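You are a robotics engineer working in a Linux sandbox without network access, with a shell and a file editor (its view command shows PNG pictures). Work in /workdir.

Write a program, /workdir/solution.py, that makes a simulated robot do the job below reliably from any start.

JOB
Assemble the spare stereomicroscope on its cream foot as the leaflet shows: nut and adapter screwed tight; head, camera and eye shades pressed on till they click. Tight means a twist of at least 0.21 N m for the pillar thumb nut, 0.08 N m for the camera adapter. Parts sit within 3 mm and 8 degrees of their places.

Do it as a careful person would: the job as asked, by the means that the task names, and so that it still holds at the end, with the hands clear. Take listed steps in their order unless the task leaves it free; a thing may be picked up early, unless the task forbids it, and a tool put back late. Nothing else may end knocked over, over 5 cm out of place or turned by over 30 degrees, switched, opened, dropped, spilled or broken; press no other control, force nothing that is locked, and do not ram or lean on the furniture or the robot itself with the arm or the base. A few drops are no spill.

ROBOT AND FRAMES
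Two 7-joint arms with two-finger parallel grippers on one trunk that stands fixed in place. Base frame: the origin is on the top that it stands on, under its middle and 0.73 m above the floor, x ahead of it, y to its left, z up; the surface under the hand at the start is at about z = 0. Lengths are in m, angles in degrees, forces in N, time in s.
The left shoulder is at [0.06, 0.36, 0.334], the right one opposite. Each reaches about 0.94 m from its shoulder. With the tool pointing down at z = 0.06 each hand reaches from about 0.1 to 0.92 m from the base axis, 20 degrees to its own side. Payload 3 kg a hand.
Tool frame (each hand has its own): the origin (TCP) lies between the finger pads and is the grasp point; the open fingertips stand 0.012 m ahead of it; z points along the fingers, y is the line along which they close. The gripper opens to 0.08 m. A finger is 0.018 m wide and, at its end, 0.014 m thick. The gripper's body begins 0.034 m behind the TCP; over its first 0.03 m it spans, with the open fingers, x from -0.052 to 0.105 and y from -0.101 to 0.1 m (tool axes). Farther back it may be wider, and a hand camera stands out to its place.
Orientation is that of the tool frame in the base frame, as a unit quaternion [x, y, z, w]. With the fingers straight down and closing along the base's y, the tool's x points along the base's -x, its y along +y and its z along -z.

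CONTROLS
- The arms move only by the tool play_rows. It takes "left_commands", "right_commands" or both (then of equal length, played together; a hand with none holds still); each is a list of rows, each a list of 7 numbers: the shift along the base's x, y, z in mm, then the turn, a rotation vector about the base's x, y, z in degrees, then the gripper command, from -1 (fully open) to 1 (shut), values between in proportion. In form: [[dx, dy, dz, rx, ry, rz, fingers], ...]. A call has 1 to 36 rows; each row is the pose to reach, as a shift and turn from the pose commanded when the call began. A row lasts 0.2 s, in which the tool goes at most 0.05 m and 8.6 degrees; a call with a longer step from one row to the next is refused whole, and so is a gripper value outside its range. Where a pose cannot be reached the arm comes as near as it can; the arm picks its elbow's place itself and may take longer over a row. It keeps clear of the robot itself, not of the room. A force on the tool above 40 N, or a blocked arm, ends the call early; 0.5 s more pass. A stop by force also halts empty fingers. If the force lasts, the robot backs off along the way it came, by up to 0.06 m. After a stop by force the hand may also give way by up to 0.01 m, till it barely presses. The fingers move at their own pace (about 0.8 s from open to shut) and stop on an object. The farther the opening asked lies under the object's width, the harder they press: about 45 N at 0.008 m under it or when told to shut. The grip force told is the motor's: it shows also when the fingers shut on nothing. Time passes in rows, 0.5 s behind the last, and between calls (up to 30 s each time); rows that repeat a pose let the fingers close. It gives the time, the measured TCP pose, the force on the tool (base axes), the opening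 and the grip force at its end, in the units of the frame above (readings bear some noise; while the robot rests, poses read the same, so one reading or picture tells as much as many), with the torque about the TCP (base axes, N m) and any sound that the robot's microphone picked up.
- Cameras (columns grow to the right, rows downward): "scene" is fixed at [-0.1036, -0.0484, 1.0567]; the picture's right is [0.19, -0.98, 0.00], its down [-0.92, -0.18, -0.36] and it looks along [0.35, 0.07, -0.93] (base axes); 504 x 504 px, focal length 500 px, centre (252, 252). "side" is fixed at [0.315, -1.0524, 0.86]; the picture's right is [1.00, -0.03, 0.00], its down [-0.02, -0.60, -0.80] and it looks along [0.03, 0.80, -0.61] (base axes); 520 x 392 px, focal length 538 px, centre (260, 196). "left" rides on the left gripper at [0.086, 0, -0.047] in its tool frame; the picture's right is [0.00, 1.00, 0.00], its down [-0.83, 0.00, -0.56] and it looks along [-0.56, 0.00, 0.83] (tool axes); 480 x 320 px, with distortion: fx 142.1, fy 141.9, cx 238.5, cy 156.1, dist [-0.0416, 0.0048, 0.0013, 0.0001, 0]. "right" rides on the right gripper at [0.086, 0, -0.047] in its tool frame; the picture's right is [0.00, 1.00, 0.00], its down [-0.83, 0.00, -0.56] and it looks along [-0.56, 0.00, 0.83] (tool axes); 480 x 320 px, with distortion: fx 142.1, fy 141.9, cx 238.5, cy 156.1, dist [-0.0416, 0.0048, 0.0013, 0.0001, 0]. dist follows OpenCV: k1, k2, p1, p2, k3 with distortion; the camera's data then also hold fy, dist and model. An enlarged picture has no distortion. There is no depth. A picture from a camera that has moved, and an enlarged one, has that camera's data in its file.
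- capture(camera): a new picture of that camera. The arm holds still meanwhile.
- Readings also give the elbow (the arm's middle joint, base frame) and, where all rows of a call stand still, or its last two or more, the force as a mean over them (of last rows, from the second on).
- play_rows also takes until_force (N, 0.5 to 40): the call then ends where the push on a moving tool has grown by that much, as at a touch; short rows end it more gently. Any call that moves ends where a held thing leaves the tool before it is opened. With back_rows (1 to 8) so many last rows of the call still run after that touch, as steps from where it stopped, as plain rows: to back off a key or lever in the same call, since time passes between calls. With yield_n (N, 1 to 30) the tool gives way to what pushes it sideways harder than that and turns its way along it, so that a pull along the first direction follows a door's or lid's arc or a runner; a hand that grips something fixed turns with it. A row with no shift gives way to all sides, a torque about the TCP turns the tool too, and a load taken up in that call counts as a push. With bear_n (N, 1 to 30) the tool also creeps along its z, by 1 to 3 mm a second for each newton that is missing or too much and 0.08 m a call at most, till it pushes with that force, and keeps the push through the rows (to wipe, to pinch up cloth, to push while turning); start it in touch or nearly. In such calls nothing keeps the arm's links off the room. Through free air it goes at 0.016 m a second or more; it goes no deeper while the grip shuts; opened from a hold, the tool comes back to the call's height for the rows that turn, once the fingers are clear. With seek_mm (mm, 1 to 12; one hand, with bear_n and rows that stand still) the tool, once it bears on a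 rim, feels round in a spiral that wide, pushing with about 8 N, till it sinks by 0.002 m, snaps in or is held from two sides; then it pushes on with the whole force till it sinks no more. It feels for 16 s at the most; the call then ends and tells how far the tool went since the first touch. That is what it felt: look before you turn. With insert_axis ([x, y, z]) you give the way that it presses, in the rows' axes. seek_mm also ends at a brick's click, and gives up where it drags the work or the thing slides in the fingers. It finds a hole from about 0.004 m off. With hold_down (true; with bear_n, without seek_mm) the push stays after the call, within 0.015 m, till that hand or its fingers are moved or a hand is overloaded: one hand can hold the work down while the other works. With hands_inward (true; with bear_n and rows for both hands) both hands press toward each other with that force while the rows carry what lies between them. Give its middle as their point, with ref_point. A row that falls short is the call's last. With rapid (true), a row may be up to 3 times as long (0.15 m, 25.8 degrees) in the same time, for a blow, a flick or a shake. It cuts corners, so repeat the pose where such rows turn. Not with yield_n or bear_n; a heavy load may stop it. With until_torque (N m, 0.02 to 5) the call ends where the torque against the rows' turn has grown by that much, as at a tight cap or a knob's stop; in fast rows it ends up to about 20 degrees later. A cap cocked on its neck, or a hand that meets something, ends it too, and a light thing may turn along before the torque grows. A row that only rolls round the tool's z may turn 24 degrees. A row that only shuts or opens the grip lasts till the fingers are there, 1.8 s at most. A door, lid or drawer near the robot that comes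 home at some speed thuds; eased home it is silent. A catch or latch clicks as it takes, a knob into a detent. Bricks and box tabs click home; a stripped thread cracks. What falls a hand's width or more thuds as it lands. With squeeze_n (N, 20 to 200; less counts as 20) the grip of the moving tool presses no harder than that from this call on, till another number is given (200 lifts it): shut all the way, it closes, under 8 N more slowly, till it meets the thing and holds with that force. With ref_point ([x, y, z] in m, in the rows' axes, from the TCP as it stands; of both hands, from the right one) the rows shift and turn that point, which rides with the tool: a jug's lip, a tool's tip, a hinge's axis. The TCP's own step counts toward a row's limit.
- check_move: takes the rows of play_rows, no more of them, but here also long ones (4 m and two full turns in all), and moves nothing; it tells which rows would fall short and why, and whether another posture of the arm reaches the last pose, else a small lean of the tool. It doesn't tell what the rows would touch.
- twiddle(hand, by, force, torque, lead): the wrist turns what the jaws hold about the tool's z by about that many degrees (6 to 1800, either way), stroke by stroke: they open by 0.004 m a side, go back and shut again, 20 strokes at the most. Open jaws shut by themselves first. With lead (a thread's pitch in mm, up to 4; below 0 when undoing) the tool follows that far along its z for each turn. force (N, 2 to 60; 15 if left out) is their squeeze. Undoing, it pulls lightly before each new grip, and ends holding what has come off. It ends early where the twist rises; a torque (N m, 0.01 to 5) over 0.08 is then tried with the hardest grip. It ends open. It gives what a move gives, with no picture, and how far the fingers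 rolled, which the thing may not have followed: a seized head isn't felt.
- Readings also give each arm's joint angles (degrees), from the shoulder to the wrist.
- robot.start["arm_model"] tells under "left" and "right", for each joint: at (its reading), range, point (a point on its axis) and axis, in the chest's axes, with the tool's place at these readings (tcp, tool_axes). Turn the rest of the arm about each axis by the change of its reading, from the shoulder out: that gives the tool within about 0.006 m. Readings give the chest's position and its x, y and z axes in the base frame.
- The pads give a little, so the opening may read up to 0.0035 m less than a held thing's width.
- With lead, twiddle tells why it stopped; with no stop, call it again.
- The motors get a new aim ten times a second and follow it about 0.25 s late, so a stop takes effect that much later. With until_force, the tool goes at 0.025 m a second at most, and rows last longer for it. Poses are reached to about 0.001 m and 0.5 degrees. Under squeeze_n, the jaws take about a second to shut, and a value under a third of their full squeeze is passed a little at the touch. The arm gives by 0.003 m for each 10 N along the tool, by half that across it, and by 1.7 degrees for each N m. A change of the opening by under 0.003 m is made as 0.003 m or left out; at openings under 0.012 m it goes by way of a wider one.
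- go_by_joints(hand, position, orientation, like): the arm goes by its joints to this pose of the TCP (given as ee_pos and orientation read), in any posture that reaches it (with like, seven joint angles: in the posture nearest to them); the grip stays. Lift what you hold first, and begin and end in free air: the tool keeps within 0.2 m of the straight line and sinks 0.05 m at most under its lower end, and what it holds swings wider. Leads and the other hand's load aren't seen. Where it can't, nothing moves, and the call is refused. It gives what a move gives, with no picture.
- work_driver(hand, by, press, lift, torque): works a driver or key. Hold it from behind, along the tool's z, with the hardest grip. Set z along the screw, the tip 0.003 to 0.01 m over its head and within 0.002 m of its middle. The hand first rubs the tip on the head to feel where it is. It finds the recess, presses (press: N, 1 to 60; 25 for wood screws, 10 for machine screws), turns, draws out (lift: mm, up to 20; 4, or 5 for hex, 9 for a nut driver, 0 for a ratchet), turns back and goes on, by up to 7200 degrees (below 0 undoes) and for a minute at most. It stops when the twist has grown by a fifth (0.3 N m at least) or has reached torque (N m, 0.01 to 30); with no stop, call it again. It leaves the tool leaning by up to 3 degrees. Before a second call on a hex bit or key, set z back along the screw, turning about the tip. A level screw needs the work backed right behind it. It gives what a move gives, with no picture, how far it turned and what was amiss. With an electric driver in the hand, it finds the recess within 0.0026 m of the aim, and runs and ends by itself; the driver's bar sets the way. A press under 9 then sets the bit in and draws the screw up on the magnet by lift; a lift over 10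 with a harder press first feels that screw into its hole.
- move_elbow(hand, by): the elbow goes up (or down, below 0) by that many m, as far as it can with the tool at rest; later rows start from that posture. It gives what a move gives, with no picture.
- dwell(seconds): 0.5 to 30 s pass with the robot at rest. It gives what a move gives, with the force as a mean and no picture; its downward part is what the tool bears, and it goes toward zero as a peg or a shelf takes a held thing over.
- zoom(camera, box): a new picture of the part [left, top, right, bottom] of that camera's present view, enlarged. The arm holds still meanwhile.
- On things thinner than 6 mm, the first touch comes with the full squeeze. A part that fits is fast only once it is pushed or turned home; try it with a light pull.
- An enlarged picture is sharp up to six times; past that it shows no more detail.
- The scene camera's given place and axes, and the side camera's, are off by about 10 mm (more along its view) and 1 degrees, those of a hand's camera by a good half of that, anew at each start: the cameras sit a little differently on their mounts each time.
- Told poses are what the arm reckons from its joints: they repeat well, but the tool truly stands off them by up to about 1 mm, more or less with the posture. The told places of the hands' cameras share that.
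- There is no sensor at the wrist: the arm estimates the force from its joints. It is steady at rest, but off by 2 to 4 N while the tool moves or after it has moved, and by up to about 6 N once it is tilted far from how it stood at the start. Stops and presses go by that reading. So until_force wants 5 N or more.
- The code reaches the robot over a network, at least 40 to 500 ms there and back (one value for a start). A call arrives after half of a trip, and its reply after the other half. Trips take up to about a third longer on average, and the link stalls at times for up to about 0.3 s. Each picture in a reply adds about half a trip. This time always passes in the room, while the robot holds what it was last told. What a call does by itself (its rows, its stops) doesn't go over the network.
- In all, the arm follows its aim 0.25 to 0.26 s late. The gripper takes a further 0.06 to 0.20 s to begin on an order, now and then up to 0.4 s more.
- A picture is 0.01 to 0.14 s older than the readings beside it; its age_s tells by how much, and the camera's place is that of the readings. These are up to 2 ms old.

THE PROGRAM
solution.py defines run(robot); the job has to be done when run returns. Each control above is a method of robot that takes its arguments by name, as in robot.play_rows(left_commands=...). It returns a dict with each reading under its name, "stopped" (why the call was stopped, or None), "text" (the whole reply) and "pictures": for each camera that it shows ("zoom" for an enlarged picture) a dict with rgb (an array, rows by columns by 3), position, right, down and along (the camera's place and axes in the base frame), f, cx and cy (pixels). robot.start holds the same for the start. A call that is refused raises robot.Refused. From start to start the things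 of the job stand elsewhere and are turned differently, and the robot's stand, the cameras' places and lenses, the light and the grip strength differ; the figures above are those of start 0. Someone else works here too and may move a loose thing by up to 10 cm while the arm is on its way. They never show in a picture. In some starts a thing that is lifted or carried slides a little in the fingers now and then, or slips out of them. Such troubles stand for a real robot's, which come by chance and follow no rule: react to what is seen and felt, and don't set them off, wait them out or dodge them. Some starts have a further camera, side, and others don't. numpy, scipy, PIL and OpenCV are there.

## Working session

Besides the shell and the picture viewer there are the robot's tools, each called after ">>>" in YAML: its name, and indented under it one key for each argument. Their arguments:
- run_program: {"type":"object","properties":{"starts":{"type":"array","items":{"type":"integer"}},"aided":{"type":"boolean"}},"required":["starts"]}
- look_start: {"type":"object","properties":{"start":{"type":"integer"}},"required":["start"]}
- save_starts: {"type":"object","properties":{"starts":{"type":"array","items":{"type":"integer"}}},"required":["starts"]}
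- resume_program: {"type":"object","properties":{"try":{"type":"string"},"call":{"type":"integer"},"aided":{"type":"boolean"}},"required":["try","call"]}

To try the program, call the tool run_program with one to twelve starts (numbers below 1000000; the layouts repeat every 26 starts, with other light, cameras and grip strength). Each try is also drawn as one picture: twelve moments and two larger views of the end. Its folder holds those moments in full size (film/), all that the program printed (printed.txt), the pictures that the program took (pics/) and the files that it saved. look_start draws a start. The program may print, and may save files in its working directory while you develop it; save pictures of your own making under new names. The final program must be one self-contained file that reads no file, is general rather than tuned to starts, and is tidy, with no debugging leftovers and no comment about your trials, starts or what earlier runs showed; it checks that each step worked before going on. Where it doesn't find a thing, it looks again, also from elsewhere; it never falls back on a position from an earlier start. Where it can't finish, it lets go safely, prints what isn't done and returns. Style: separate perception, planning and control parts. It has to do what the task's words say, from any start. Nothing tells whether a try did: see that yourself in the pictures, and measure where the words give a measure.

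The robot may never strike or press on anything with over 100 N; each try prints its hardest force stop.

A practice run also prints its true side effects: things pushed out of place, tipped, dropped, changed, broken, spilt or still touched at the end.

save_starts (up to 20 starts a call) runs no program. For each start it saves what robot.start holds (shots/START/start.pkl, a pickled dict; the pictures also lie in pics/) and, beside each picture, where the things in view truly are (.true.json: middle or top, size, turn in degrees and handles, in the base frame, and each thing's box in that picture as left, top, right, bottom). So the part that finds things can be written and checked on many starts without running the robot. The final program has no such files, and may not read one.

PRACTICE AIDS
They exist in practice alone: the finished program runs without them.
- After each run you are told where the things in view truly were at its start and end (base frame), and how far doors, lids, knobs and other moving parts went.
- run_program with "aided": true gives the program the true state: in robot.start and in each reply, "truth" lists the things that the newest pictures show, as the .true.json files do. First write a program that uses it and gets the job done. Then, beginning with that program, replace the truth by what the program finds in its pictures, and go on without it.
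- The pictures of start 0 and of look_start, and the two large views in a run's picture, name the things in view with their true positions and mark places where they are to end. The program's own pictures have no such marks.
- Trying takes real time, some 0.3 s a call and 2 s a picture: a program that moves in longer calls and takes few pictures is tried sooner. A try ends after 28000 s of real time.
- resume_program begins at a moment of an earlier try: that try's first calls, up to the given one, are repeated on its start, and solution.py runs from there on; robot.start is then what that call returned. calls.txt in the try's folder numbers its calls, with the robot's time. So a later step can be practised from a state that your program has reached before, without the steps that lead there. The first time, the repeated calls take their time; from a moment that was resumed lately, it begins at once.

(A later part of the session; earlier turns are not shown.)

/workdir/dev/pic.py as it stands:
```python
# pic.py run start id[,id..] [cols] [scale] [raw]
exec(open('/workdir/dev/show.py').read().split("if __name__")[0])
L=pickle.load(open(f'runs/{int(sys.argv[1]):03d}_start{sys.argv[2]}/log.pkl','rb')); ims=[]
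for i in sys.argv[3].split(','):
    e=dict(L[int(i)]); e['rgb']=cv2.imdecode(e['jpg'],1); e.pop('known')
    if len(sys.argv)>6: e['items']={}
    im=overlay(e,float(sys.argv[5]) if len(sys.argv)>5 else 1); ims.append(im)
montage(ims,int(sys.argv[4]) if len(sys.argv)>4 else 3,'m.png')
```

```bash
cd /workdir && cat src/j_observer.py
```

```text
# ======================================================================================
# Perception: keeping the model of the bench up to date
# ======================================================================================

class Observer:
    """Measures single parts from close by."""

    # From where a part is examined: how much farther off than its size asks for, the slant and the tool's lean.
    CLOSE_BY = ((0, 45, 12), (0.06, 30, 0))
    FARTHER_OFF = ((0.12, 45, 12), (0.16, 25, 0))

    def __init__(self, mover):
        self.mover, self.bench = mover, mover.bench
        self.cameras = {hand: HandCamera(arm) for hand, arm in mover.arms.items()}

    def look(self, hand, point, radius):
        """A view of the surroundings of a point, with the hands and what they hold as cover."""
        view, load = self.cameras[hand].look(point, radius), self.mover.loads[hand]
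        if self.mover.steadying:
            arm = self.mover.arms[self.mover.steadying]
            view = view.behind(placed(hand_solids(arm.opening), arm.pose))
        return view.behind(placed(load.part.kind.solids, self.cameras[hand].tool_in(view) @ load.in_tool) if load else ())

    def find_load(self, hand):
        """Looks at a held part. It is where it was last seen, unless the view shows better that it has slid between
        the pads. A long slide has to show more plainly than a short one."""
        camera, load = self.cameras[hand], self.mover.loads[hand]
        kind = load.part.kind
        view = camera.look(transform(camera.arm.pose @ load.in_tool, kind.centre), kind.radius + 0.012)
        tool = camera.tool_in(view)

        def merit(fit):
            length, angle = np.linalg.norm(twist_between(tool, fit.pose @ inverse(load.as_gripped)).reshape(2, 3), axis=1)
            return fit.support + 0.6 * view.colour_match(Part(kind, fit.pose)) - 12 * length - 0.17 * angle

        steady = relocate([view], Part(kind, tool @ load.in_tool), (0.5, 0.7, 0.5, 0.3, 0.7, 0.3), tool)
        slid = max((relocate([view], Part(kind, tool @ load.as_gripped), (3, 0.7, 3, 0.5, 6, 0.5), tool, reach,
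                             range(-swing, swing + 1, 6), ((0, 0, 1), (1, 0, 0)))
                    for reach, swing in ((0, 0), (0.005, 6), (0.012, 24))), key=merit)
        load.in_tool = inverse(tool) @ (slid if merit(slid) > merit(steady) + 0.03 else steady).pose

    def among_others(self, views, parts):
        """The views with every other part nearby as cover."""
        cover = [solid for other in self.bench.parts() for solid in other.solids
                 if other not in parts and np.linalg.norm(other.centre - parts[0].centre) < 0.16 + other.kind.radius]
        return [view.behind(cover) for view in views]

    def bears_out(self, view, part):
        return convincing(relocate([view], part, (0.7, 0.7, 0.7, 0.3, 0.3, 0.7)).support, view.colour_match(part))

    def find_loose(self, views, part, reach):
        """Finds a part on the table near where it was; raises Trouble if the newest view does not show it."""
        views = self.among_others(views, [part])
        swings = range(-12, 13, 4) if part.kind.period or abs(part.pose[2, 2]) < 0.9 else (0,)
        part.pose = relocate(views, part, (4, 4, 0.4, 0.2, 0.2, 4), None, reach, swings).pose
        if not self.bears_out(views[-1], part):
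            self.bench.forget(part)
            raise Surprise(f"the {part.kind.name} is not where it was")

    def examine(self, part, reach):
        """Goes round a part that has turned up in a new place, to tell how it rests. Forgets it if it is not there."""
        views, distance = [], 0.12 + 1.3 * part.kind.radius
        hands = [hand for hand in HANDS[::1 if part.centre[1] > 0 else -1] if not self.mover.loads[hand]]
        for hand in hands:
            for bearing in (-120, 0, 120) if len(views) < 2 else ():
                choices = ([self.cameras[hand].aimed(part.centre, distance + more, bearing + aside, *tilts)
                            for more, *tilts in stations for aside in (0, -25, 25)]
                           for stations in (self.CLOSE_BY, self.FARTHER_OFF))
                if any(self.mover.visit(hand, poses) for poses in choices):
                    views.append(self.look(hand, part.centre, part.kind.radius + 0.025))
        if views:
            part.pose = identify(self.among_others(views, [part]), part.kind, part.centre[:2], reach)
            if part.pose is None:
                self.bench.forget(part)

    def find_assembly(self, view):
        """The foot, with what sits firmly on it, is where it was, unless the view shows better that it was pushed."""
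        self.bench.reseat()
        foot, firm = self.bench.foot, self.bench.fitted[:LEAFLET.index(HEAD_STEP) + 1]
        views, whole = self.among_others([view], firm), joined(firm, foot.pose)
        steady = relocate(views, whole, (1, 1, 0.3, 0.1, 0.1, 0.2), whole.pose)
        if steady.count < 60:
            return
        pushed = relocate(views, whole, (3, 3, 0.3, 0.1, 0.1, 2), whole.pose, 0.008, (-3, 0, 3))
        fit = pushed if pushed.support > steady.support + 0.08 else steady
        if fit.support < 0.2:
            raise Surprise("the microscope is not where it was")
        foot.pose = levelled(fit.pose)
        self.bench.reseat()

    def find_fitted(self, views, part, roughly):
        """Finds a fitted part within its play, and moves the parts fitted after it along. The head is taken to have
        turned far only if the views show that better."""
        play = 0.5 + 1.5 * self.bench.level(part.kind)
        tilt = 1.0 if part.kind is EYEPIECE else 0.25
        doubt = (min(play, 2), min(play, 2), 0.5, tilt, tilt, 2 if part.kind.period else 0.01)
        views, reach = self.among_others(views, [part]), play * MM if roughly and play > 2 else 0
        fit = relocate(views, part, doubt, part.pose, reach)
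        if part.kind is HEAD and roughly:
            turned = relocate(views, part, doubt, part.pose, reach, range(-24, 25, 4))
            fit = turned if turned.evidence > fit.evidence + 5 else fit
        self.bench.move_from(part, fit.pose @ inverse(part.pose))
        if part.kind is HEAD:
            self.bench.head_turn = wrap(heading(part.pose) - heading(self.bench.foot.pose))

    def find_seat(self, views, step, roughly):
        """Finds the part that takes this step's part, by way of the head if that carries it."""
        if self.bench.level(step.parent) > self.bench.level(HEAD):
            self.find_fitted(views, self.bench.find(HEAD), roughly)
            roughly = False
        self.find_fitted(views, self.bench.parent(step), roughly)

    def head_offset(self):
        """Goes to look at the microscope with each hand. Returns the head's pose relative to its place over the foot."""
        foot, head, offsets = self.bench.foot, self.bench.find(HEAD), []
        for (hand, camera), side in zip(self.cameras.items(), (-90, 90)):
            stations = [camera.aimed(head.centre, 0.22, side + aside, 22, 0) for aside in (0, -30, 30, -60, 60)]
            if self.mover.visit(hand, stations):
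                view = self.look(hand, head.centre - 0.06 * UP, 0.13)
                self.find_assembly(view)
                fit = relocate(self.among_others([view], [foot]), foot, (2, 2, 0.2, 0.03, 0.03, 1), foot.pose)
                foot.pose = levelled(fit.pose)
                self.bench.reseat()
                self.find_fitted([view], head, True)
                offsets.append(twist_between(self.bench.seat(HEAD_STEP), head.pose))
        if not offsets:
            raise Trouble("no hand can get a view of the head")
        return levelled(nudged(np.eye(4), np.mean(offsets, axis=0)))

    def find_on_seat(self, view, step):
        """Finds this step's part on its seat or on the way in; raises Trouble if the view does not show it there."""
        part = self.bench.perched = self.bench.perched or Part(step.kind, self.bench.seat(step))
        if step.kind is not HEAD:
            self.find_seat([view], step, True)
        seat = self.bench.seat(step)
        view, = self.among_others([view], [part])
        swings = range(-40, 41, 5) if step.kind in (CLIP, HEAD) else (0,)
        poses = [seat @ mm(z=height) @ turn(z=swing) for height in range(0, int(step.entry) + 4, 2) for swing in swings]
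        part.pose = search(view, step.kind.solids, poses, 1.5 * MM, seat[:3, :2].T).pose
        part.pose = relocate([view], part, (0.8, 0.8, 3, 1.5, 1.5, 3 if step.kind.period else 0.01), part.pose).pose
        if not self.bears_out(view, part):
            self.bench.perched = None
            raise Surprise(f"the {step.kind.name} is not to be seen on its seat")


# From where the table is scanned: the hand, its camera's place, the tool's lean and two corners of what it covers.
STATIONS = (("left", (0.36, 0.36, 0.55), -13, (0.0, 0.0), (0.85, 0.85)),
            ("left", (0.2, 0.5, 0.55), -16, (-0.08, 0.38), (0.3, 0.85)),
            ("left", (0.26, 0.14, 0.55), -16, (-0.08, -0.25), (0.7, 0.6)),
            ("right", (0.36, -0.36, 0.55), -13, (0.0, -0.62), (0.85, 0.1)),
            ("right", (0.2, -0.5, 0.55), -16, (-0.08, -0.62), (0.3, -0.38)),
            ("right", (0.26, -0.12, 0.55), -16, (-0.08, -0.55), (0.7, 0.3)))
OTHER_PLACES = ((0, 0, 0), (0.12, -0.05, 0), (-0.03, -0.1, 0.03))

# From where the foot is seen for calibration: bearing, slant, the tool's lean and distance.
FOOT_VIEWS = ((0, 25, 0, 0.28), (-70, 45, 5, 0.27), (-140, 25, 0, 0.28),
              (180, 40, 15, 0.25), (140, 25, 0, 0.22), (70, 45, 5, 0.27))


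def walls(low, high):
    """The walls behind and left of the top. What lies right of the part that was seen is taken to be in use, and
    no arm is to reach round the back of the camera's pole."""
    back, left = np.subtract(high, 8 * MM)
    return [box((back, -2, 0), (2, 2, 2)), box((-1, left, 0), (2, 2, 2)),
            box((-1, -0.01, 0), (-0.15, 0.01, 2)), box((-0.15, -0.01, 0), (-0.05, 0.01, 0.5)),
            box((-1, -2, 0), (2, low[1], 0.3 if low[1] < -0.59 else 2))]


def unseen(height):
    return box((0.12, -1, 0), (1, 1, height))


class Surveyor:
    """Finds out what is on the bench, at first and whenever a part has gone astray."""

    def __init__(self, mover, observer):
        self.mover, self.bench, self.observer, self.cameras = mover, mover.bench, observer, observer.cameras
        self.top, self.places = None, itertools.cycle(OTHER_PLACES)

    def scan(self, stations=STATIONS, offset=(0, 0, 0)):
        """Pairs of a hand and its sheet, one for each station that an empty hand can reach."""
        sheets = []
        for hand, eye, lean, low, high in stations:
            camera = self.cameras[hand]
            if not self.mover.loads[hand] and self.mover.visit(hand, [camera.aimed(np.add(eye, offset), 0, 0, 0, lean)]):
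                links = [solid for arm in self.mover.arms.values() for solid in arm_solids(arm.kinematics, arm.posture)]
                sheets.append((hand, camera.scan(low, high, [link for link in links if link.at[2, 3] < eye[2] - 0.1])))
        return sheets

    def overviews(self, sheets):
        return [self.cameras[hand].overview(sheet) for hand, sheet in sheets]

    def find_easel(self, views, spot, reach, turns):
        finder = Finder(views, [Part(STAND, np.eye(4))] + self.bench.fitted, self.top)
        merit, pose = finder.locate(EASEL, np.eye(4), spot, reach, turns)
        if merit > 0:
            self.bench.fixtures[1:] = [Part(EASEL, pose)]

    def find_foot(self, views):
        """The foot in the view that shows it best, or None. Before calibration the views do not agree."""
        found = [candidate for view in views for finder in [Finder([view], self.bench.fixtures, self.top)]
                 for spot, radius in finder.blobs() for candidate in finder.candidates([FOOT], spot, radius, False)
                 if finder.in_sight(candidate[1])]
        return max(found, key=lambda candidate: candidate[0], default=(0, None))[1]

    def follow_microscope(self, views, least):
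        """Looks for the foot, with all that is on it, within a shove of where it was. Tells whether it has moved by
        more than `least`."""
        self.bench.reseat()
        foot = self.bench.foot
        whole, turns = joined(self.bench.fitted, foot.pose), heading(foot.pose) + np.arange(-42, 43, 7)
        finder = Finder(views, self.bench.fixtures, self.top)
        merit, pose = finder.locate(whole.kind, np.eye(4), foot.pose[:2, 3], 0.12, turns)
        change, ends = levelled(pose) @ inverse(foot.pose), [foot.pose @ mm(y=y) for y in (-80, 80)]
        moved = merit > 0.15 and max(gap(change @ end, end) for end in ends) > least
        if moved:
            self.bench.move_from(foot, change)
        return moved

    def measure_foot(self):
        """Looks where a shove has left the foot."""
        if not self.follow_microscope(self.overviews(self.scan(STATIONS[2::3])), 0):
            raise Surprise("the microscope is not where it was pushed")

    def sight_foot(self, hand, bearing, slant, lean, distance, roughly):
        """The view and the fit of the foot from one side; None if the hand cannot get there."""
        camera, foot = self.cameras[hand], self.bench.foot
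        if not self.mover.visit(hand, [camera.aimed(foot.centre - 0.03 * UP, distance + more, bearing + aside, slant, lean)
                                       for more in (0, 0.05) for aside in (0, -20, 20)]):
            return None
        view = camera.look(foot.centre - 0.02 * UP, 0.12)
        depths, swings = (range(-18, 19, 9), range(-4, 5, 2)) if roughly else ((-6, 0, 6), (0,))
        poses = [along(foot.pose @ turn(z=swing), view.pose[:3, 2], depth * MM) for depth in depths for swing in swings]
        fit = refine([view], FOOT.solids, search(view, FOOT.solids, poses, 0.025).pose, (8, 8, 15, 2, 2, 2))
        return view, refine([view], FOOT.solids, fit.pose, (8, 8, 15, 2, 2, 2))

    def calibrate(self, hand):
        """Calibrates a camera on the foot. Tells whether the foot stayed in one place meanwhile."""
        camera, sightings = self.cameras[hand], []
        middle = [station for station in STATIONS if station[0] == hand][-1]
        for side in FOOT_VIEWS:
            view, fit = self.sight_foot(hand, *side, not sightings) or (None, None)
            if fit and fit.support > 0.3:
                sightings.append(camera.sighting(view, fit))
                if camera.calibrate(sightings, self.bench.foot) > 5 * MM:
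                    camera.calibrate(sightings[-1:], self.bench.foot)
                    return False
            elif fit and self.follow_microscope(self.overviews(self.scan([middle])), 0.02):
                return False
        if len(sightings) < 3:
            raise Trouble(f"the {hand} camera did not see the foot from enough sides")
        return True

    def first_look(self):
        """Scans the table till the foot is found. Where no wall has been seen yet, the arms go no farther out than
        they stood. Returns the sheets and the foot."""
        low, high = self.mover.room_taken()
        sheets, views = [], []
        for offset in OTHER_PLACES:
            for station in STATIONS:
                self.bench.room = [unseen(0.3)] + walls(low, np.maximum(high, (0.7, 0)))
                for hand, sheet in self.scan([station], offset):
                    sheets.append((hand, sheet))
                    views.append(self.cameras[hand].overview(sheet))
                    self.top = bench_top(views)
                    low, high = np.minimum(low, self.top[0]), np.maximum(high, self.top[1])
            if views:
                self.find_easel(views, (self.top[1, 0] - 0.21, 0.05), 0.3, np.arange(-24, 25, 6))
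                foot = self.find_foot(views)
                if foot:
                    return sheets, foot
        raise Trouble("the microscope's foot is not to be seen")

    def explore(self):
        """Finds the walls, the leaflet and the foot, calibrates the cameras on the foot, and finds the parts."""
        self.bench.fitted = []
        sheets, foot = self.first_look()
        self.bench.fitted, first_place = [foot], foot.pose
        self.bench.room = [unseen(0.14)] + walls(*self.top)
        for hand in reversed(HANDS):
            if not any(self.calibrate(hand) for _ in range(4)):
                raise Trouble("the microscope's foot does not stay in one place")
        views = self.overviews(self.scan() if gap(foot.pose, first_place) > 0.025 else sheets)
        self.top = bench_top(views)
        for easel in self.bench.fixtures[1:]:
            self.find_easel(views, easel.pose[:2, 3], 0.05, heading(easel.pose) + np.arange(-8, 9, 4))
        self.bench.room = walls(*self.top)
        self.bench.loose = Finder(views, self.bench.parts(), self.top).gather(self.missing())

    def missing(self):
        """The kinds of the parts whose places are not known."""
        held = [load.part for load in self.mover.loads.values() if load]
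        known = Counter(part.kind for part in self.bench.parts() + held)
        return list((Counter(step.kind for step in LEAFLET) - known).elements())

    def update(self, views):
        """Forgets the parts that the views show to be gone, and looks for all that are missing."""
        finder = Finder(views, self.bench.fixtures + self.bench.fitted, self.top)
        self.bench.loose = [part for part in self.bench.loose if not finder.in_sight(part) or finder.confirms(part)]
        finder.note(self.bench.loose)
        found = finder.gather(self.missing(), any_rest=True)
        self.bench.loose += found
        for part in found:
            self.observer.examine(part, 0.012)
        for kind in self.missing():
            for spot in finder.leftovers(kind)[:3]:
                if kind in self.missing():
                    self.bench.loose.append(Part(kind, shift(*spot) @ kind.usual_rest))
                    self.observer.examine(self.bench.loose[-1], 0.025)

    def review(self, kind):
        """Scans the table again, each time from other places, till there is a part of this kind to go on with."""
        for offset in itertools.islice(self.places, len(OTHER_PLACES)):
            views = self.overviews(self.scan(offset=offset))
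            if views:
                self.follow_microscope(views, 6 * MM)
                self.update(views)
            if kind not in self.missing() or any(part.kind is kind for part in self.bench.loose):
                return
        raise Trouble(f"the {kind.name} is not to be seen anywhere")
```

```bash
cd /workdir && cat src/k_handler.py
```

```text
# ======================================================================================
# Control: taking, fitting, pressing and screwing
# ======================================================================================

class Handler:
    """Does the hands' work, and checks by look and feel that each piece of it came off."""

    STROKE = 160

    def __init__(self, mover, observer):
        self.mover, self.observer, self.bench, self.link = mover, observer, mover.bench, mover.link

    def reach(self, hand, grip, approach, part, step):
        """Puts the open fingers round a part, after measuring it from afar and from close by."""
        arm, way, views = self.mover.arms[hand], approach.way, []

        def measured_tool(margin):
            views.append(self.observer.look(hand, part.centre, part.kind.radius + margin))
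            if part is self.bench.perched:
                self.observer.find_on_seat(views[-1], step)
            else:
                self.observer.find_loose(views, part, 0.015 if len(views) == 1 else 0)
            tools = [along(part.pose @ approach.turn @ grip.tool, way, back) for back in (0, 0.02, 0.04)]
            if self.mover.planner(hand, part).hand_clearance(tools, HAND_BALLS).min() < 0:
                raise Trouble(f"the {hand} hand has no room for this grip on the {part.kind.name}")
            return tools[0]

        arm.asked_opening = approach.dock.opening(grip)
        self.mover.arrive(hand, approach)
        tool = measured_tool(0.025)
        hover = ((transform(part.pose, part.kind.hull) - tool[:3, 3]) @ way).max() + 0.028
        arm.move(along(tool, way, hover))
        tool = measured_tool(0.01)
        self.mover.exits[hand] = along(tool, way, approach.dock.length)
        arm.move(arm.steered(along(tool, way, hover - 0.008)))
        arm.touch(tool, 8, 0.005)
        if gap(arm.pose, tool) > 4 * MM:
            raise Surprise(f"the fingers met something on their way to the {part.kind.name}")

    def grasp(self, hand, grip, name):
        arm = self.mover.arms[hand]
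        opening = arm.asked_opening
        arm.close()
        if not arm.grasps(grip.width):
            closed = arm.opening
            arm.open(opening)
            raise Surprise(f"the fingers closed to {closed / MM:.0f} mm, which does not fit the {name}")

    def pick(self, transfer, part, step):
        hand, arm = transfer.hand, self.mover.arms[transfer.hand]
        self.reach(hand, transfer.grip, transfer.pick, part, step)
        in_tool = inverse(arm.pose) @ part.pose @ transfer.pick.turn
        self.grasp(hand, transfer.grip, part.kind.name)
        self.bench.forget(part)
        self.mover.loads[hand] = Load(part, transfer.grip, in_tool, in_tool, transfer.place)
        self.mover.withdraw(hand)

    def check_hold(self, hand):
        load = self.mover.loads[hand]
        if not self.mover.arms[hand].grasps(load.grip.width):
            raise Surprise(f"the {load.part.kind.name} is no longer between the fingers")

    def release(self, hand, gape):
        self.mover.arms[hand].open(self.mover.arms[hand].opening + gape)
        self.mover.loads[hand] = None
        self.mover.withdraw(hand)

    def set_down(self, hand):
        """Leaves the held part on the table, at the place planned for it."""
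        arm, load = self.mover.arms[hand], self.mover.loads[hand]
        self.mover.arrive(hand, load.place)
        self.check_hold(hand)
        self.observer.find_load(hand)
        tool = load.place.dock.pose @ load.place.turn @ inverse(load.in_tool)
        arm.move(along(tool, UP, 0.025))
        arm.touch(along(tool, UP, -0.008), 6)
        load.part.pose = load.place.landing
        self.bench.loose.append(load.part)
        self.release(hand, load.place.dock.gape)

    def shove(self, shove, part, force):
        """Pushes a part over the table with shut fingers, no harder than `force`. Returns where it should be then."""
        arm, start, end = self.mover.arms[shove.hand], shove.path[0], shove.path[-1]
        arm.asked_opening = 0.0
        self.mover.arrive(shove.hand, shove.approach)
        arm.touch(start, 10, 0.005)
        if gap(arm.pose, start) > 6 * MM:
            raise Surprise(f"the fingers met something on their way behind the {part.kind.name}")
        arm.touch(end, force, 0.005)
        done = 1 - gap(arm.pose, end) / gap(start, end)
        arm.move(start)
        self.mover.withdraw(shove.hand)
        arm.asked_opening = FULLY_OPEN
        return blend(part.pose, shove.change @ part.pose, done)

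    def aim_at_seat(self, hand, step, height):
        """The tool pose that holds the load so many mm above its seat."""
        load = self.mover.loads[hand]
        return self.bench.seat(step) @ load.place.turn @ mm(z=height) @ inverse(load.in_tool)

    def height(self, hand, step):
        """How many mm the load is above its seat."""
        return (inverse(self.bench.seat(step)) @ self.mover.arms[hand].pose @ self.mover.loads[hand].in_tool)[2, 3] / MM

    def bring(self, hand, step):
        """Holds the load just short of its parent, in line with its seat."""
        arm, load = self.mover.arms[hand], self.mover.loads[hand]
        self.mover.arrive(hand, load.place)
        self.check_hold(hand)
        self.observer.find_load(hand)
        mouth = transform(self.bench.seat(step), (0, 0, step.entry * MM))
        views = [self.observer.look(hand, mouth - 0.02 * UP, 0.1)]
        self.observer.find_assembly(views[0])
        self.observer.find_seat(views, step, True)
        arm.move(self.aim_at_seat(hand, step, step.entry + 16))
        self.observer.find_load(hand)
        mouth = transform(self.bench.seat(step), (0, 0, (step.entry - 10) * MM))
        held = transform(arm.pose @ load.in_tool, step.kind.centre)
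        views.append(self.observer.look(hand, (mouth + held) / 2, step.kind.radius + 0.02))
        self.observer.find_seat(views, step, False)
        self.check_hold(hand)
        for height in (9, 4):
            arm.move(arm.steered(self.aim_at_seat(hand, step, step.entry + height)))

    def insert(self, hand, step):
        """Pushes the load lightly onto its parent, and feels for the hole if it meets a rim."""
        arm, way = self.mover.arms[hand], self.bench.seat(step)[:3, 2]
        goal, enough = (step.stop, 60) if step.action == "slide" else (-5, step.stop + 2.5)
        for attempt in range(3):
            if attempt:
                arm.seek(-way)
            arm.touch(self.aim_at_seat(hand, step, goal), 7, 0.002)
            self.check_hold(hand)
            if step.action == "screw" and self.height(hand, step) < step.stop - 4:
                raise Trouble(f"the {step.kind.name} has gone down beside its thread")
            if self.height(hand, step) < enough:
                return
        raise Trouble(f"the {step.kind.name} stays {self.height(hand, step):.0f} mm above its seat")

    def press(self, hand, step, clicks):
        """Pushes harder and harder till there have been more clicks than `clicks`."""
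        for force in np.append(np.arange(10, step.effort, 4), [step.effort] * 2):
            if self.link.clicks == clicks:
                self.mover.arms[hand].feel(self.aim_at_seat(hand, step, -14), float(force), 0.002)
        if self.link.clicks == clicks:
            raise Trouble(f"the {step.kind.name} did not click")

    def mount(self, hand, step):
        """Fits the load and lets go of it."""
        self.bring(hand, step)
        clicks = self.link.clicks
        self.insert(hand, step)
        if step.action == "press":
            self.press(hand, step, clicks)
        self.release(hand, self.mover.loads[hand].place.dock.gape)

    def inspect(self, hand, step):
        """Looks at this step's part on its parent. Returns its pose relative to its seat."""
        centre = transform(self.bench.seat(step), step.kind.centre)
        self.observer.find_on_seat(self.observer.look(hand, centre, step.kind.radius + 0.035), step)
        return inverse(self.bench.seat(step)) @ self.bench.perched.pose

    def steady_head(self, hand, grip, approach, offset):
        """Takes hold of the head from the side and brings it back from an offset to its place."""
        arm, head = self.mover.arms[hand], self.bench.find(HEAD)
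        arm.asked_opening = approach.dock.opening(grip)
        self.mover.arrive(hand, approach)
        tool = head.pose @ grip.tool
        arm.move(along(tool, approach.way, 0.03))
        arm.touch(tool, 7)
        if gap(arm.pose, tool) > 4 * MM:
            raise Surprise("the fingers met something on their way to the head")
        self.grasp(hand, grip, head.kind.name)
        self.mover.steadying = hand
        goal = head.pose @ inverse(offset)
        arm.follow([pose @ inverse(head.pose) @ arm.aim for pose in fine_path([head.pose, goal], MM, 3)[1:]])
        swing = goal @ inverse(head.pose)
        self.bench.move_from(head, swing)
        self.bench.head_turn, self.mover.exits[hand] = 0.0, swing @ self.mover.exits[hand]

    def free_head(self):
        hand, self.mover.steadying = self.mover.steadying, None
        if hand:
            self.release(hand, 0.02)

    def screw(self, hand, approach, step):
        """Turns a part that sits on its thread, centring the hand anew for each stroke. Tells whether it got tight."""
        arm = self.mover.arms[hand]
        self.reach(hand, SCREWING_GRIPS[step.kind], approach, self.bench.perched, step)
        height = np.clip((inverse(self.bench.seat(step)) @ self.bench.perched.pose)[2, 3] / MM, 0, step.stop)
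        centred, opening, tight = arm.aim, arm.asked_opening, False
        for turns in np.arange(0, height / step.pitch + 2.5, self.STROKE / 360):
            arm.unwind(centred @ mm(z=min(turns * step.pitch, height)), self.STROKE / 2)
            tight = arm.twiddle(self.STROKE, step.effort, step.pitch)
            arm.open(opening)
            if tight:
                break
        self.mover.withdraw(hand)
        self.free_head()
        return tight
```

```bash
cd /workdir && cat src/c_wsurvey.py; grep -n "def identify" -A42 src/c_vision.py; cat dev/exam.py | head -50
```

```text
# ======================================================================================
# Perception: finding things in pictures that look down on the bench
# ======================================================================================

def wood_tone(picture):
    """The logarithms of the usual red, green and blue of the bench's wood."""
    tones = np.log(picture["rgb"][picture["known"] > 0] + 8.0)
    return np.median(tones[tones[:, 0] - tones[:, 2] > 0.45], axis=0).astype(np.float32)


def bench_top(views):
    """The lowest and the highest corner of the wooden top, as far as the views show it."""
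    spots = []
    for view in views:
        wood = cv2.erode(((view.colouring(GROUNDS)[0] > 0.7) & view.known).astype(np.uint8), np.ones((7, 7), np.uint8))
        spots.append(view.on_level(np.argwhere(wood)[:, ::-1])[:, :2])
    return np.percentile(np.concatenate(spots), (0.2, 99.8), axis=0) + [[-4 * MM], [4 * MM]]


class Finder:
    """Finds parts by their colours and then by their edges. What has been found covers its share of the views."""
    STRICT, LENIENT, LEAST_MERIT = 0.56, 0.44, 0.22

    def __init__(self, views, known, top):
        self.views = [view.behind(()) for view in views if view.paint_maps.size]
        self.free, self.least_match = [], self.STRICT
        for view in self.views:
            spots = view.on_level(np.indices(view.size).T)[..., :2]
            self.free.append(((spots > top[0]) & (spots < top[1])).all(axis=2))
        self.note(known)

    def note(self, parts):
        self.maps = []
        for view, free in zip(self.views, self.free):
            view.cover = view.cover + [solid for part in parts for solid in part.solids]
            free &= view.open_pixels()
            self.maps.append(np.pad(np.where(free, view.paint_maps - 0.5, 0), ((0, 0), (1, 1), (1, 1))))

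    def sweep(self, kind, pose, shifts):
        """The number of a part's patches in the views and, for each shift of it, their surplus of matches."""
        surplus, count = np.zeros(len(shifts)), 1
        for view, maps in zip(self.views, self.maps):
            middle = view.project(transform(pose, kind.centre))
            if (np.abs(middle - view.size / 2) - view.size / 2).max() > (kind.radius + shifts.max()) / MM:
                continue
            points, paints = view.patches(kind, pose)
            pixels = view.project(points)
            flow = np.array([view.project(points + MM * axis) - pixels for axis in np.eye(3)[:2]]) / MM
            places = (pixels + 1 + (shifts @ flow.reshape(2, -1)).reshape(len(shifts), -1, 2)).astype(int)
            places = np.clip(places, 0, view.size + 1)
            surplus += maps[paints, places[..., 1], places[..., 0]].sum(axis=1)
            count += np.count_nonzero(view.shows(pixels))
        return count, surplus

    def match(self, kind, pose):
        """How well the part's colours match the views, from 0 to 1."""
        count, surplus = self.sweep(kind, pose, np.zeros((1, 2)))
        return 0.5 + surplus[0] / count

    def in_sight(self, part):
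        """Whether one of the views shows most of the place where a part was."""
        for view, free in zip(self.views, self.free):
            pixels = view.project(view.patches(part.kind, part.pose)[0])
            columns, rows = np.clip(pixels, 0, view.size - 1).astype(int).T
            if free[rows, columns].mean() > 0.8:
                return True
        return False

    def fit(self, part, doubt):
        """Fits a part to the edges. The views agree only to a few mm, so each may shift it a little for its support."""
        pose = relocate(self.views, part, (doubt, doubt, 0.3, 0.1, 0.1, doubt)).pose
        fits = [relocate([view], Part(part.kind, pose), (2, 2, 0.3, 0.1, 0.1, 1)) for view in self.views]
        return Fit(pose, sum(fit.count * fit.support for fit in fits) / max(sum(fit.count for fit in fits), 1))

    def confirms(self, part):
        fit = self.fit(part, 3)
        return self.match(part.kind, fit.pose) > self.LENIENT and fit.support > self.LEAST_MERIT

    def scan(self, kind, poses, reach, step):
        """The pose that matches best, among these shifted over the table by up to `reach`."""
        steps = np.arange(-int(reach / step), int(reach / step) + 1) * step
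        shifts = np.stack(np.meshgrid(steps, steps), axis=-1).reshape(-1, 2)
        surplus = np.array([self.sweep(kind, pose, shifts)[1] for pose in poses])
        index, best = np.unravel_index(surplus.argmax(), surplus.shape)
        return shift(*shifts[best]) @ poses[index]

    def sharpen(self, kind, rest, pose, step, turning):
        """Improves a rough pose by colours and then by edges. The merit is the product of match and support."""
        if self.match(kind, pose) < self.least_match - 0.05:
            return 0.0, pose
        while step > 2.5 * MM:
            step /= 2
            swings = np.arange(-2, 3) * np.degrees(step / kind.radius) if turning else (0,)
            upright = pose @ inverse(rest)
            pose = self.scan(kind, [upright @ turn(z=angle) @ rest for angle in swings], 2.1 * step, step)
        if self.match(kind, pose) < self.least_match:
            return 0.0, pose
        fit = self.fit(Part(kind, pose), 5)
        return fit.support * self.match(kind, fit.pose), fit.pose

    def locate(self, kind, rest, spot, reach, turns=None):
        """The merit and the pose of the likeliest fit near a spot. Each quarter of a turn gets its own chance."""
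        step = np.clip(kind.radius / 6, 4 * MM, 20 * MM)
        if turns is None:
            period = kind.period if abs(rest[2, 2]) > 0.99 else 360
            turns = np.arange(0, period or 1, np.degrees(2 * step / kind.radius))
        rough = [self.scan(kind, [shift(*spot) @ turn(z=angle) @ rest for angle in quarter], reach, step)
                 for quarter in np.array_split(turns, int(np.ptp(turns) // 90) + 1)]
        best = max(self.match(kind, pose) for pose in rough)
        return max((self.sharpen(kind, rest, pose, step, len(turns) > 1)
                    for pose in rough if self.match(kind, pose) > best - 0.08), key=lambda fit: fit[0])

    def blobs(self):
        """The patches of foreground over the bench that nothing covers yet, those seen most steeply first."""
        found, square = [], np.ones((7, 7), np.uint8)
        for view, free in zip(self.views, self.free):
            mask = cv2.erode(np.uint8(free), square) * (view.foreground > 0.5)
            mask = cv2.morphologyEx(mask, cv2.MORPH_OPEN, square[:4, :4])
            count, labels, sizes, _ = cv2.connectedComponentsWithStats(mask)
            for label in 1 + np.flatnonzero(sizes[1:, cv2.CC_STAT_AREA] > 110):
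                middle, radius = cv2.minEnclosingCircle(cv2.findNonZero(np.uint8(labels == label)))
                spot = view.on_level(middle, 0.02)[:2]
                if radius < 180:
                    found.append((np.linalg.norm(spot - view.eye[:2]), spot, radius * MM))
        return [(spot, radius) for _, spot, radius in sorted(found, key=lambda blob: blob[0])]

    def leftovers(self, kind):
        """The places of the unexplained blobs that are about as large as a part, the nearest in size first."""
        spots = []
        for spot, radius in sorted(self.blobs(), key=lambda blob: abs(blob[1] - kind.radius)):
            if 0.4 < radius / kind.radius < 1.8 and all(np.linalg.norm(spot - other) > 0.03 for other in spots):
                spots.append(spot)
        return spots

    def candidates(self, kinds, spot, radius, any_rest):
        """Each kind of part that could make a blob, with its merit."""
        for kind in dict.fromkeys(kinds):
            if radius > 0.45 * kind.radius:
                for rest in kind.rests if any_rest else [kind.usual_rest]:
                    merit, pose = self.locate(kind, rest, spot, abs(radius - 0.8 * kind.radius) + 0.008)
                    if merit > self.LEAST_MERIT:
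                        yield merit, Part(kind, pose)

    def gather(self, kinds, any_rest=False):
        """As many as can be found of these parts: the plain ones first, then what fits the blobs left over."""
        kinds, found = list(kinds), []
        for self.least_match in (self.STRICT, self.LENIENT):
            tried, before = [], -1
            while kinds and len(found) > before:
                candidates, before = [], len(found)
                for spot, radius in self.blobs():
                    if all(np.linalg.norm(spot - other) > 0.018 or abs(radius - size) > 0.012 for other, size in tried):
                        tried.append((spot, radius))
                        candidates += self.candidates(kinds, spot, radius, any_rest)
                for _, part in sorted(candidates, key=lambda candidate: -candidate[0]):
                    if part.kind in kinds and not any(part.overlaps(other) for other in found):
                        kinds.remove(part.kind)
                        found.append(part)
                self.note(found[before:])
        return found


281:def identify(views, kind, spot, reach):
282-    """The pose of a part that rests or leans on the table, on any of its sides, within reach of a spot; or None.
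283-    Views from postures far apart agree only roughly, so each may place the part for itself."""
284-    def judged(pose):
285-        pose = shift(z=-transform(pose, kind.hull)[:, 2].min()) @ pose
286-        fits = [relocate([view], Part(kind, pose), (3, 3, 0.2, 0.1, 0.1, 4), None, 5 * MM) for view in views]
287-        matches = [view.colour_match(Part(kind, fit.pose)) for fit, view in zip(fits, views)]
288-        return (np.dot([fit.evidence for fit in fits], matches),
289-                nudged(pose, np.median([twist_between(pose, fit.pose) for fit in fits], axis=0)),
290-                convincing(np.mean([fit.support for fit in fits]) - 0.05, np.mean(matches)))
291-
292-    options = []
293-    for rest in kind.rests:
294-        period = kind.period if abs(rest[2, 2]) > 0.99 else 360
295-        poses = [shift(*spot) @ turn(z=angle) @ rest for angle in np.arange(0, period or 1, 10)]
296-        for view, sector in itertools.product(views[:2], np.array_split(poses, len(poses) // 13 + 1)):
297-            options.append(judged(search(view, kind.solids, sector, reach).pose))
298-    resting = leaning = max(options, key=lambda option: option[0])
299-    for step in (10, 7, 4, 2):
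300-        pivot = shift(*transform(leaning[1], kind.centre))
301-        tilts = [pivot @ turn(step * np.cos(angle), step * np.sin(angle)) @ inverse(pivot)
302-                 for angle in np.arange(6) * np.pi / 3]
303-        leaning = max([leaning] + [judged(tilt @ leaning[1]) for tilt in tilts], key=lambda option: option[0])
304-    _, pose, sure = leaning if leaning[0] > 1.25 * resting[0] else resting
305-    return pose if sure else None
306-
307-
exec(open('/workdir/dev/show.py').read().split("if __name__")[0])
import time
def exams(run):
    d=glob.glob(f'runs/{run:03d}_*')
    for f in d:
        if not os.path.exists(f+'/exams.pkl'): continue
        L=pickle.load(open(f+'/log.pkl','rb'))
        for E in pickle.load(open(f+'/exams.pkl','rb')):
            E['views']=[]; E['raw']=[]
            for i,c in zip(E['ids'],E['covers']):
                e=dict(L[i]); e['rgb']=cv2.imdecode(e['jpg'],1); e.pop('known'); E['raw'].append(e)
                E['views'].append(View(e,e['pose'],[Solid(p,*pr,core=co,at=at) for p,pr,co,at in c],e['wood']))
            yield E
```

```bash
cd /workdir && export OMP_NUM_THREADS=1 OPENBLAS_NUM_THREADS=1 && python3 dev/pic.py 75 119 181,182,183,195,196,197 3 1 && echo ok; grep -n -i "examine\|identify" runs/075_start119/detail.txt | head -40
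```

```text
ok
```

View /workdir/m.png

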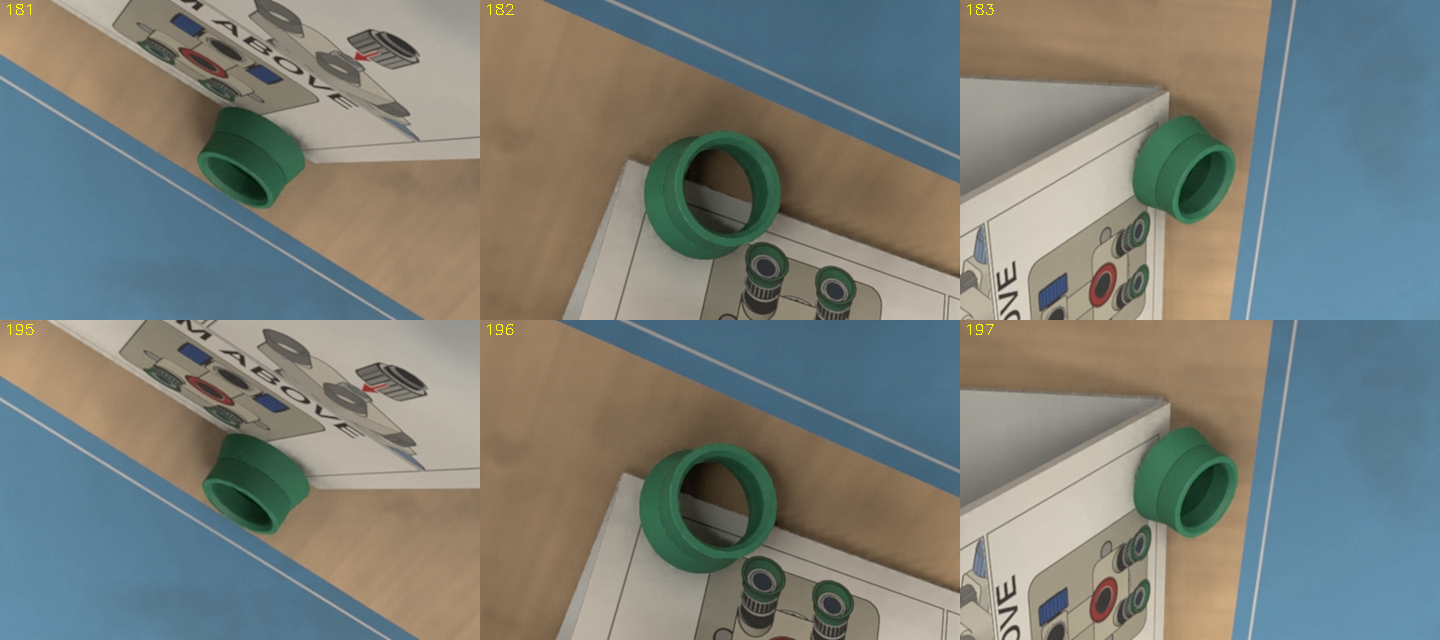

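```bash
cd /workdir && cat src/c_vision.py | sed -n 1,280p
```

```text
# ======================================================================================
# Perception: fitting solids to the edges in a picture
# ======================================================================================

def camera_pose(picture):
    pose = shift(*picture["position"])
    pose[:3, :3] = Rotation.from_matrix(np.array([picture["right"], picture["down"], picture["along"]]).T).as_matrix()
    return pose


def lookup(image, pixels):
    """Interpolates an image at an array of (column, row) places; 0 outside it."""
    grid = np.asarray(pixels, np.float32).reshape(len(pixels), -1, 2) - 0.5
    return cv2.remap(image, grid, None, cv2.INTER_LINEAR).reshape(np.shape(pixels)[:-1] + image.shape[2:])


class View:
    """An undistorted picture with the camera's pose. `cover` lists solids, in the base frame, that hide things.

    A stitched picture may have gaps: its "known" mask tells which pixels hold something.
    """
    DIRECTIONS = 8

    def __init__(self, picture, pose, cover=(), wood=None):
        self.pose, self.cover, self.wood = pose, list(cover), wood
        self.focal, self.centre = picture["f"], np.array([picture["cx"], picture["cy"]])
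        self.rgb = cv2.GaussianBlur(picture["rgb"].astype(np.float32), (0, 0), 0.8)
        self.size = np.array(self.rgb.shape[1::-1])
        known = picture.get("known", np.ones(self.rgb.shape[:2], np.uint8))
        self.known = cv2.erode(known, np.ones((9, 9), np.uint8), borderValue=0) > 0
        self.slopes = [cv2.Sobel(self.rgb, -1, *order, scale=1 / 8) * self.known[..., None] for order in ((1, 0), (0, 1))]
        grain = np.median(np.sqrt((self.slopes[0] ** 2 + self.slopes[1] ** 2).sum(axis=2))[self.known])
        self.faint = 1.5 * grain + 1.0
        self.edge_maps = {}

    @property
    def eye(self):
        return self.pose[:3, 3]

    def behind(self, solids):
        """The same view with more cover."""
        twin = copy.copy(self)
        twin.cover = self.cover + list(solids)
        return twin

    def project(self, points):
        local = transform(inverse(self.pose), points)
        return self.centre + self.focal * local[..., :2] / np.maximum(local[..., 2:], 1e-3)

    def shows(self, pixels):
        places = np.clip(pixels, 0, self.size - 1).astype(int)
        return self.known[places[..., 1], places[..., 0]]

    def on_level(self, pixels, height=0.0):
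        """Where the rays through these pixels meet a level plane."""
        flat = (np.asarray(pixels, float) - self.centre) / self.focal
        rays = np.concatenate([flat, np.ones_like(flat[..., :1])], axis=-1) @ self.pose[:3, :3].T
        return self.eye + rays * (height - self.eye[2]) / np.minimum(rays[..., 2:], -1e-3)

    def pixel_size(self, point):
        return transform(inverse(self.pose), point)[2] / self.focal

    def clarity(self, slope):
        """From 0 for no edge to 1 for a plain one."""
        return slope ** 2 / (slope ** 2 + self.faint ** 2)

    def edge_map(self, spread):
        """For each direction, how plain an edge that runs across it is within `spread` pixels of each pixel."""
        if spread not in self.edge_maps:
            across, down = self.slopes
            xx, xy, yy = ((a * b).sum(axis=2) for a, b in ((across, across), (across, down), (down, down)))
            xx, xy, yy = (cv2.GaussianBlur(term, (0, 0), 0.8) for term in (xx, xy, yy))
            slope = np.sqrt(np.hypot(xx - yy, 2 * xy))
            plain = self.clarity(slope / 2) * (slope >= 0.6 * cv2.dilate(slope, np.ones((5, 5), np.uint8)))
            doubled = np.arctan2(2 * xy, xx - yy)
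            disc = cv2.getStructuringElement(cv2.MORPH_ELLIPSE, (2 * spread + 1,) * 2)
            maps = [plain * np.maximum(np.cos(doubled - 2 * np.pi * k / self.DIRECTIONS), 0) ** 3
                    for k in range(self.DIRECTIONS)]
            self.edge_maps[spread] = np.array([cv2.GaussianBlur(cv2.dilate(m, disc), (0, 0), spread / 2 + 0.5)
                                               for m in maps])
        return self.edge_maps[spread]

    def colouring(self, paints):
        """For each of the paints, how well each pixel matches it, from 0 to 1."""
        red, green, blue = np.moveaxis(np.log(self.rgb + 8) - self.wood, -1, 0)
        level = (red + green + blue) / 3
        return np.array([np.clip(np.minimum(level - least, greatest - level) / 0.3 + 0.5, 0, 1)
                         / (1 + (np.hypot(red - green - redness, blue - green - blueness) / stray) ** 4)
                         for redness, blueness, stray, least, greatest in paints.values()], np.float32)

    @cached_property
    def foreground(self):
        """How unlike both the wood and the mat each pixel is. Where those two meet counts as ground."""
        grounds = self.colouring(GROUNDS)
        seam = np.minimum(*(cv2.dilate(ground, np.ones((7, 7), np.uint8)) for ground in grounds[:2]))
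        return 1 - np.maximum(grounds.max(axis=0), seam)

    @cached_property
    def paint_maps(self):
        return self.colouring(PAINTS) * self.foreground

    def open_pixels(self):
        """Which pixels hold something other than the cover."""
        mask = self.known.astype(np.uint8)
        for solid in self.cover:
            corners = solid.corners(10 * MM)
            corners[:, 2] = np.minimum(corners[:, 2], self.eye[2] - 0.02)
            cv2.fillConvexPoly(mask, cv2.convexHull(self.project(corners).astype(np.int32)), 0)
        return mask > 0

    def patches(self, kind, pose):
        """Points on the faces that a part turns to the camera (base frame), and their paints."""
        points, paints = kind.skin
        points = transform(pose, points)
        order = np.argsort(np.linalg.norm(points - self.eye, axis=1))
        cell = 1.9 * kind.grain / self.pixel_size(transform(pose, kind.centre))
        nearest = order[np.unique(self.project(points[order]) // cell @ (1, 1000), return_index=True)[1]]
        return points[nearest], paints[nearest]

    def colour_match(self, part):
        """How well the visible faces of a part match its paints, from 0 to 1."""
        points, paints = self.patches(part.kind, part.pose)
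        seen = self.unhidden([], np.eye(4), points)
        columns, rows = self.project(points[seen]).astype(int).T
        return self.paint_maps[paints[seen], rows, columns].sum() / max(len(rows), 1)

    def unhidden(self, solids, pose, points):
        """Which of a part's points (part frame) are in the picture and not hidden."""
        seen = self.shows(self.project(transform(pose, points)))
        eye = transform(inverse(pose), self.eye)
        for solid in list(solids) + placed(self.cover, inverse(pose)):
            seen[seen] = ~solid.hides(points[seen], eye)
        return seen

    def outline(self, solids, pose, spacing=7):
        """The visible edge points of a part (part frame), with their pixels and the edges' normals there."""
        eye = transform(inverse(pose), self.eye)
        step = spacing * self.pixel_size(transform(pose @ solids[0].at, (0, 0, solids[0].top)))
        points, tangents = (np.concatenate(group) for group in zip(*(s.edges(eye, abs(step)) for s in solids)))
        seen = self.unhidden(solids, pose, points)
        points, tangents = points[seen], tangents[seen]
        pixels = self.project(transform(pose, points))
        along = unit(self.project(transform(pose, points + 0.1 * MM * tangents)) - pixels)
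        return points, pixels, along[:, ::-1] * (1, -1)

    def nearest_edges(self, pixels, normals, reach):
        """How far along each normal the likeliest edge lies, and how plain it is."""
        offsets = np.arange(-reach - 1, reach + 1.1, 0.5)
        tangents = normals[:, ::-1] * (1, -1)
        probes = (pixels[:, None, None] + offsets[:, None, None] * normals[:, None, None]
                  + np.array([-2, 0, 2])[:, None] * tangents[:, None, None])
        across, down = (lookup(slope, probes).mean(axis=2) for slope in self.slopes)
        slope, sideways = (np.linalg.norm(across * v[:, None, :1] + down * v[:, None, 1:], axis=2)
                           for v in (normals, tangents))
        before, middle, after = slope[:, :-2], slope[:, 1:-1], slope[:, 2:]
        plain = self.clarity(np.maximum(middle - 1.5 * sideways[:, 1:-1], 0)) * ((middle > before) & (middle >= after))
        pick = np.arange(len(pixels)), (plain * middle ** 0.3 * np.exp(-(offsets[1:-1] / reach) ** 2)).argmax(axis=1)
        bend = np.minimum(before[pick] - 2 * middle[pick] + after[pick], -1e-6)
        return offsets[1:-1][pick[1]] + np.clip(0.25 * (before[pick] - after[pick]) / bend, -0.5, 0.5), plain[pick]


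def camera_matrix(picture):
    return np.array([[picture["f"], 0, picture["cx"] - 0.5], [0, picture["f"], picture["cy"] - 0.5], [0, 0, 1]])


def stitched(pictures, low, high):
    """Joins pictures taken from one place into one that looks straight down, a pixel to each mm of the table."""
    x, y, z = pictures[0]["position"]
    size = tuple(int(side / MM) for side in np.subtract(high, low)[::-1])
    whole = dict(position=(x, y, z), right=(0, -1, 0), down=(-1, 0, 0), along=(0, 0, -1),
                 f=z / MM, cx=(high[1] - y) / MM, cy=(high[0] - x) / MM)
    rays = camera_pose(whole)[:3, :3] @ np.linalg.inv(camera_matrix(whole))
    total = np.zeros(size[::-1] + (4,), np.float32)
    for picture in pictures:
        rgb = picture["rgb"].astype(np.float32)
        weight = np.outer(*(np.hanning(side) + 0.01 for side in rgb.shape[:2])).astype(np.float32)[..., None]
        warp = camera_matrix(picture) @ camera_pose(picture)[:3, :3].T @ rays
        total += cv2.warpPerspective(np.dstack([rgb * weight, weight]), warp, size,
                                     flags=cv2.INTER_LINEAR | cv2.WARP_INVERSE_MAP)
    weight = total[..., 3:]
    return dict(whole, rgb=(total[..., :3] / np.maximum(weight, 1e-6)).astype(np.uint8),
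                known=(weight[..., 0] > 5e-5).astype(np.uint8))


@dataclass
class Fit:
    pose: np.ndarray
    support: float = 0.0                # the share of the visible edges that the pictures bear out
    information: np.ndarray = None      # inverse covariance of a shift (m) and turn (radians) in the part frame
    count: int = 0                      # of the points tried on those edges

    @property
    def evidence(self):
        """Rates fits of different shapes: an edge that is seen counts far more than one that is not."""
        return self.count * (self.support - 0.2)


def nudged(pose, twist):
    return pose @ shift(*twist[:3]) @ turn(*np.degrees(twist[3:]))


def twist_between(start, end):
    change = inverse(start) @ end
    return np.append(change[:3, 3], np.radians(rotation_between(np.eye(4), change)))


def search(view, solids, poses, reach, axes=((1, 0, 0), (0, 1, 0))):
    """The pose that best lines up with the edges, among these poses shifted by up to `reach` along two axes."""
    best = Fit(poses[0], -1.0)
    for pose in poses:
        points, pixels, normals = view.outline(solids, pose, spacing=10)
        if len(points) < 8:
            continue
        every = len(points) // 160 + 1
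        points, pixels, normals = transform(pose, points[::every]), pixels[::every], normals[::every]
        pixel = view.pixel_size(points.mean(axis=0))
        spread = int(np.clip(reach / pixel / 30, 1, 4))
        count = int(min(reach / pixel / spread / 1.5, 30)) + 1
        steps = np.linspace(-reach, reach, 2 * count + 1)
        shifts = np.stack(np.meshgrid(steps, steps), axis=-1).reshape(-1, 2)
        flow = np.array([view.project(points + MM * np.array(axis)) - pixels for axis in axes]) / MM
        places = (pixels + (shifts @ flow.reshape(2, -1)).reshape(len(shifts), -1, 2)).astype(int)
        places = np.clip(places, 0, view.size - 1)
        bins = np.round(np.arctan2(normals[:, 1], normals[:, 0]) / np.pi * View.DIRECTIONS).astype(int)
        scores = view.edge_map(spread)[bins % View.DIRECTIONS, places[..., 1], places[..., 0]].mean(axis=1)
        if scores.max() > best.support:
            best = Fit(shift(*shifts[scores.argmax()] @ np.array(axes)) @ pose, float(scores.max()))
    return best


def refine(views, solids, pose, doubt, prior=None, reaches=(5, 4, 3, 2, 1.5, 1.5)):
    """Pulls a part's edges onto those in the views.

    `doubt` tells how far the pose may differ from `prior`: along the part's axes in mm, about them in degrees.
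    """
    prior = pose if prior is None else prior
    stiffness = np.diag(1 / np.append(np.multiply(doubt[:3], MM), np.radians(doubt[3:])) ** 2)
    fit = Fit(pose, 0.0, stiffness)
    for reach in reaches:
        rows, misses, plain = [], [], []
        for view in views:
            points, pixels, normals = view.outline(solids, fit.pose)
            if len(points) < 8:
                continue
            offsets, clarity = view.nearest_edges(pixels, normals, reach)
            flow = np.array([view.project(transform(fit.pose, points + 0.1 * MM * axis)) - pixels for axis in np.eye(3)])
            lever = np.einsum("anp,np->na", flow, normals) / (0.1 * MM)
            rows.append(np.hstack([lever, np.cross(points, lever)]))
            misses.append(offsets)
            plain.append(clarity)
        if not rows:
            return Fit(fit.pose, 0.0, stiffness)
        rows, misses, plain = np.concatenate(rows), np.concatenate(misses), np.concatenate(plain)
        step, pull = np.zeros(6), stiffness @ twist_between(fit.pose, prior)
        for _ in range(4):
            weights = 0.5 * plain / (1 + ((misses - rows @ step) / (0.35 * reach)) ** 2) ** 2
            information = (rows.T * weights) @ rows
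            step = np.linalg.solve(information + stiffness, (rows.T * weights) @ misses + pull)
        support = float(np.mean(plain * (np.abs(misses - rows @ step) < 1.0)))
        fit = Fit(nudged(fit.pose, step), support, information, len(misses))
    return fit


def relocate(views, part, doubt, frame=None, reach=0.0, swings=(0,), axes=((1, 0, 0), (0, 1, 0))):
    """Finds a part near where it was thought to be. Its freedom is told along and about the axes of `frame`:
    `doubt` as for refine, and a search by `reach` along two axes and by `swings` about the third."""
    frame = shift(*part.centre) if frame is None else frame
    relative = inverse(frame) @ part.pose
    solids, start = placed(part.kind.solids, relative), frame
    if reach:
        poses = [frame @ turn(*swing * np.cross(*axes)) for swing in swings]
        start = search(views[-1], solids, poses, reach, np.array(axes) @ frame[:3, :3].T).pose
    fit = refine(views, solids, start, doubt)
    return replace(fit, pose=fit.pose @ relative)


def convincing(support, colour_match):
    return (support - 0.2) * (colour_match + 0.15) > 0.04
```

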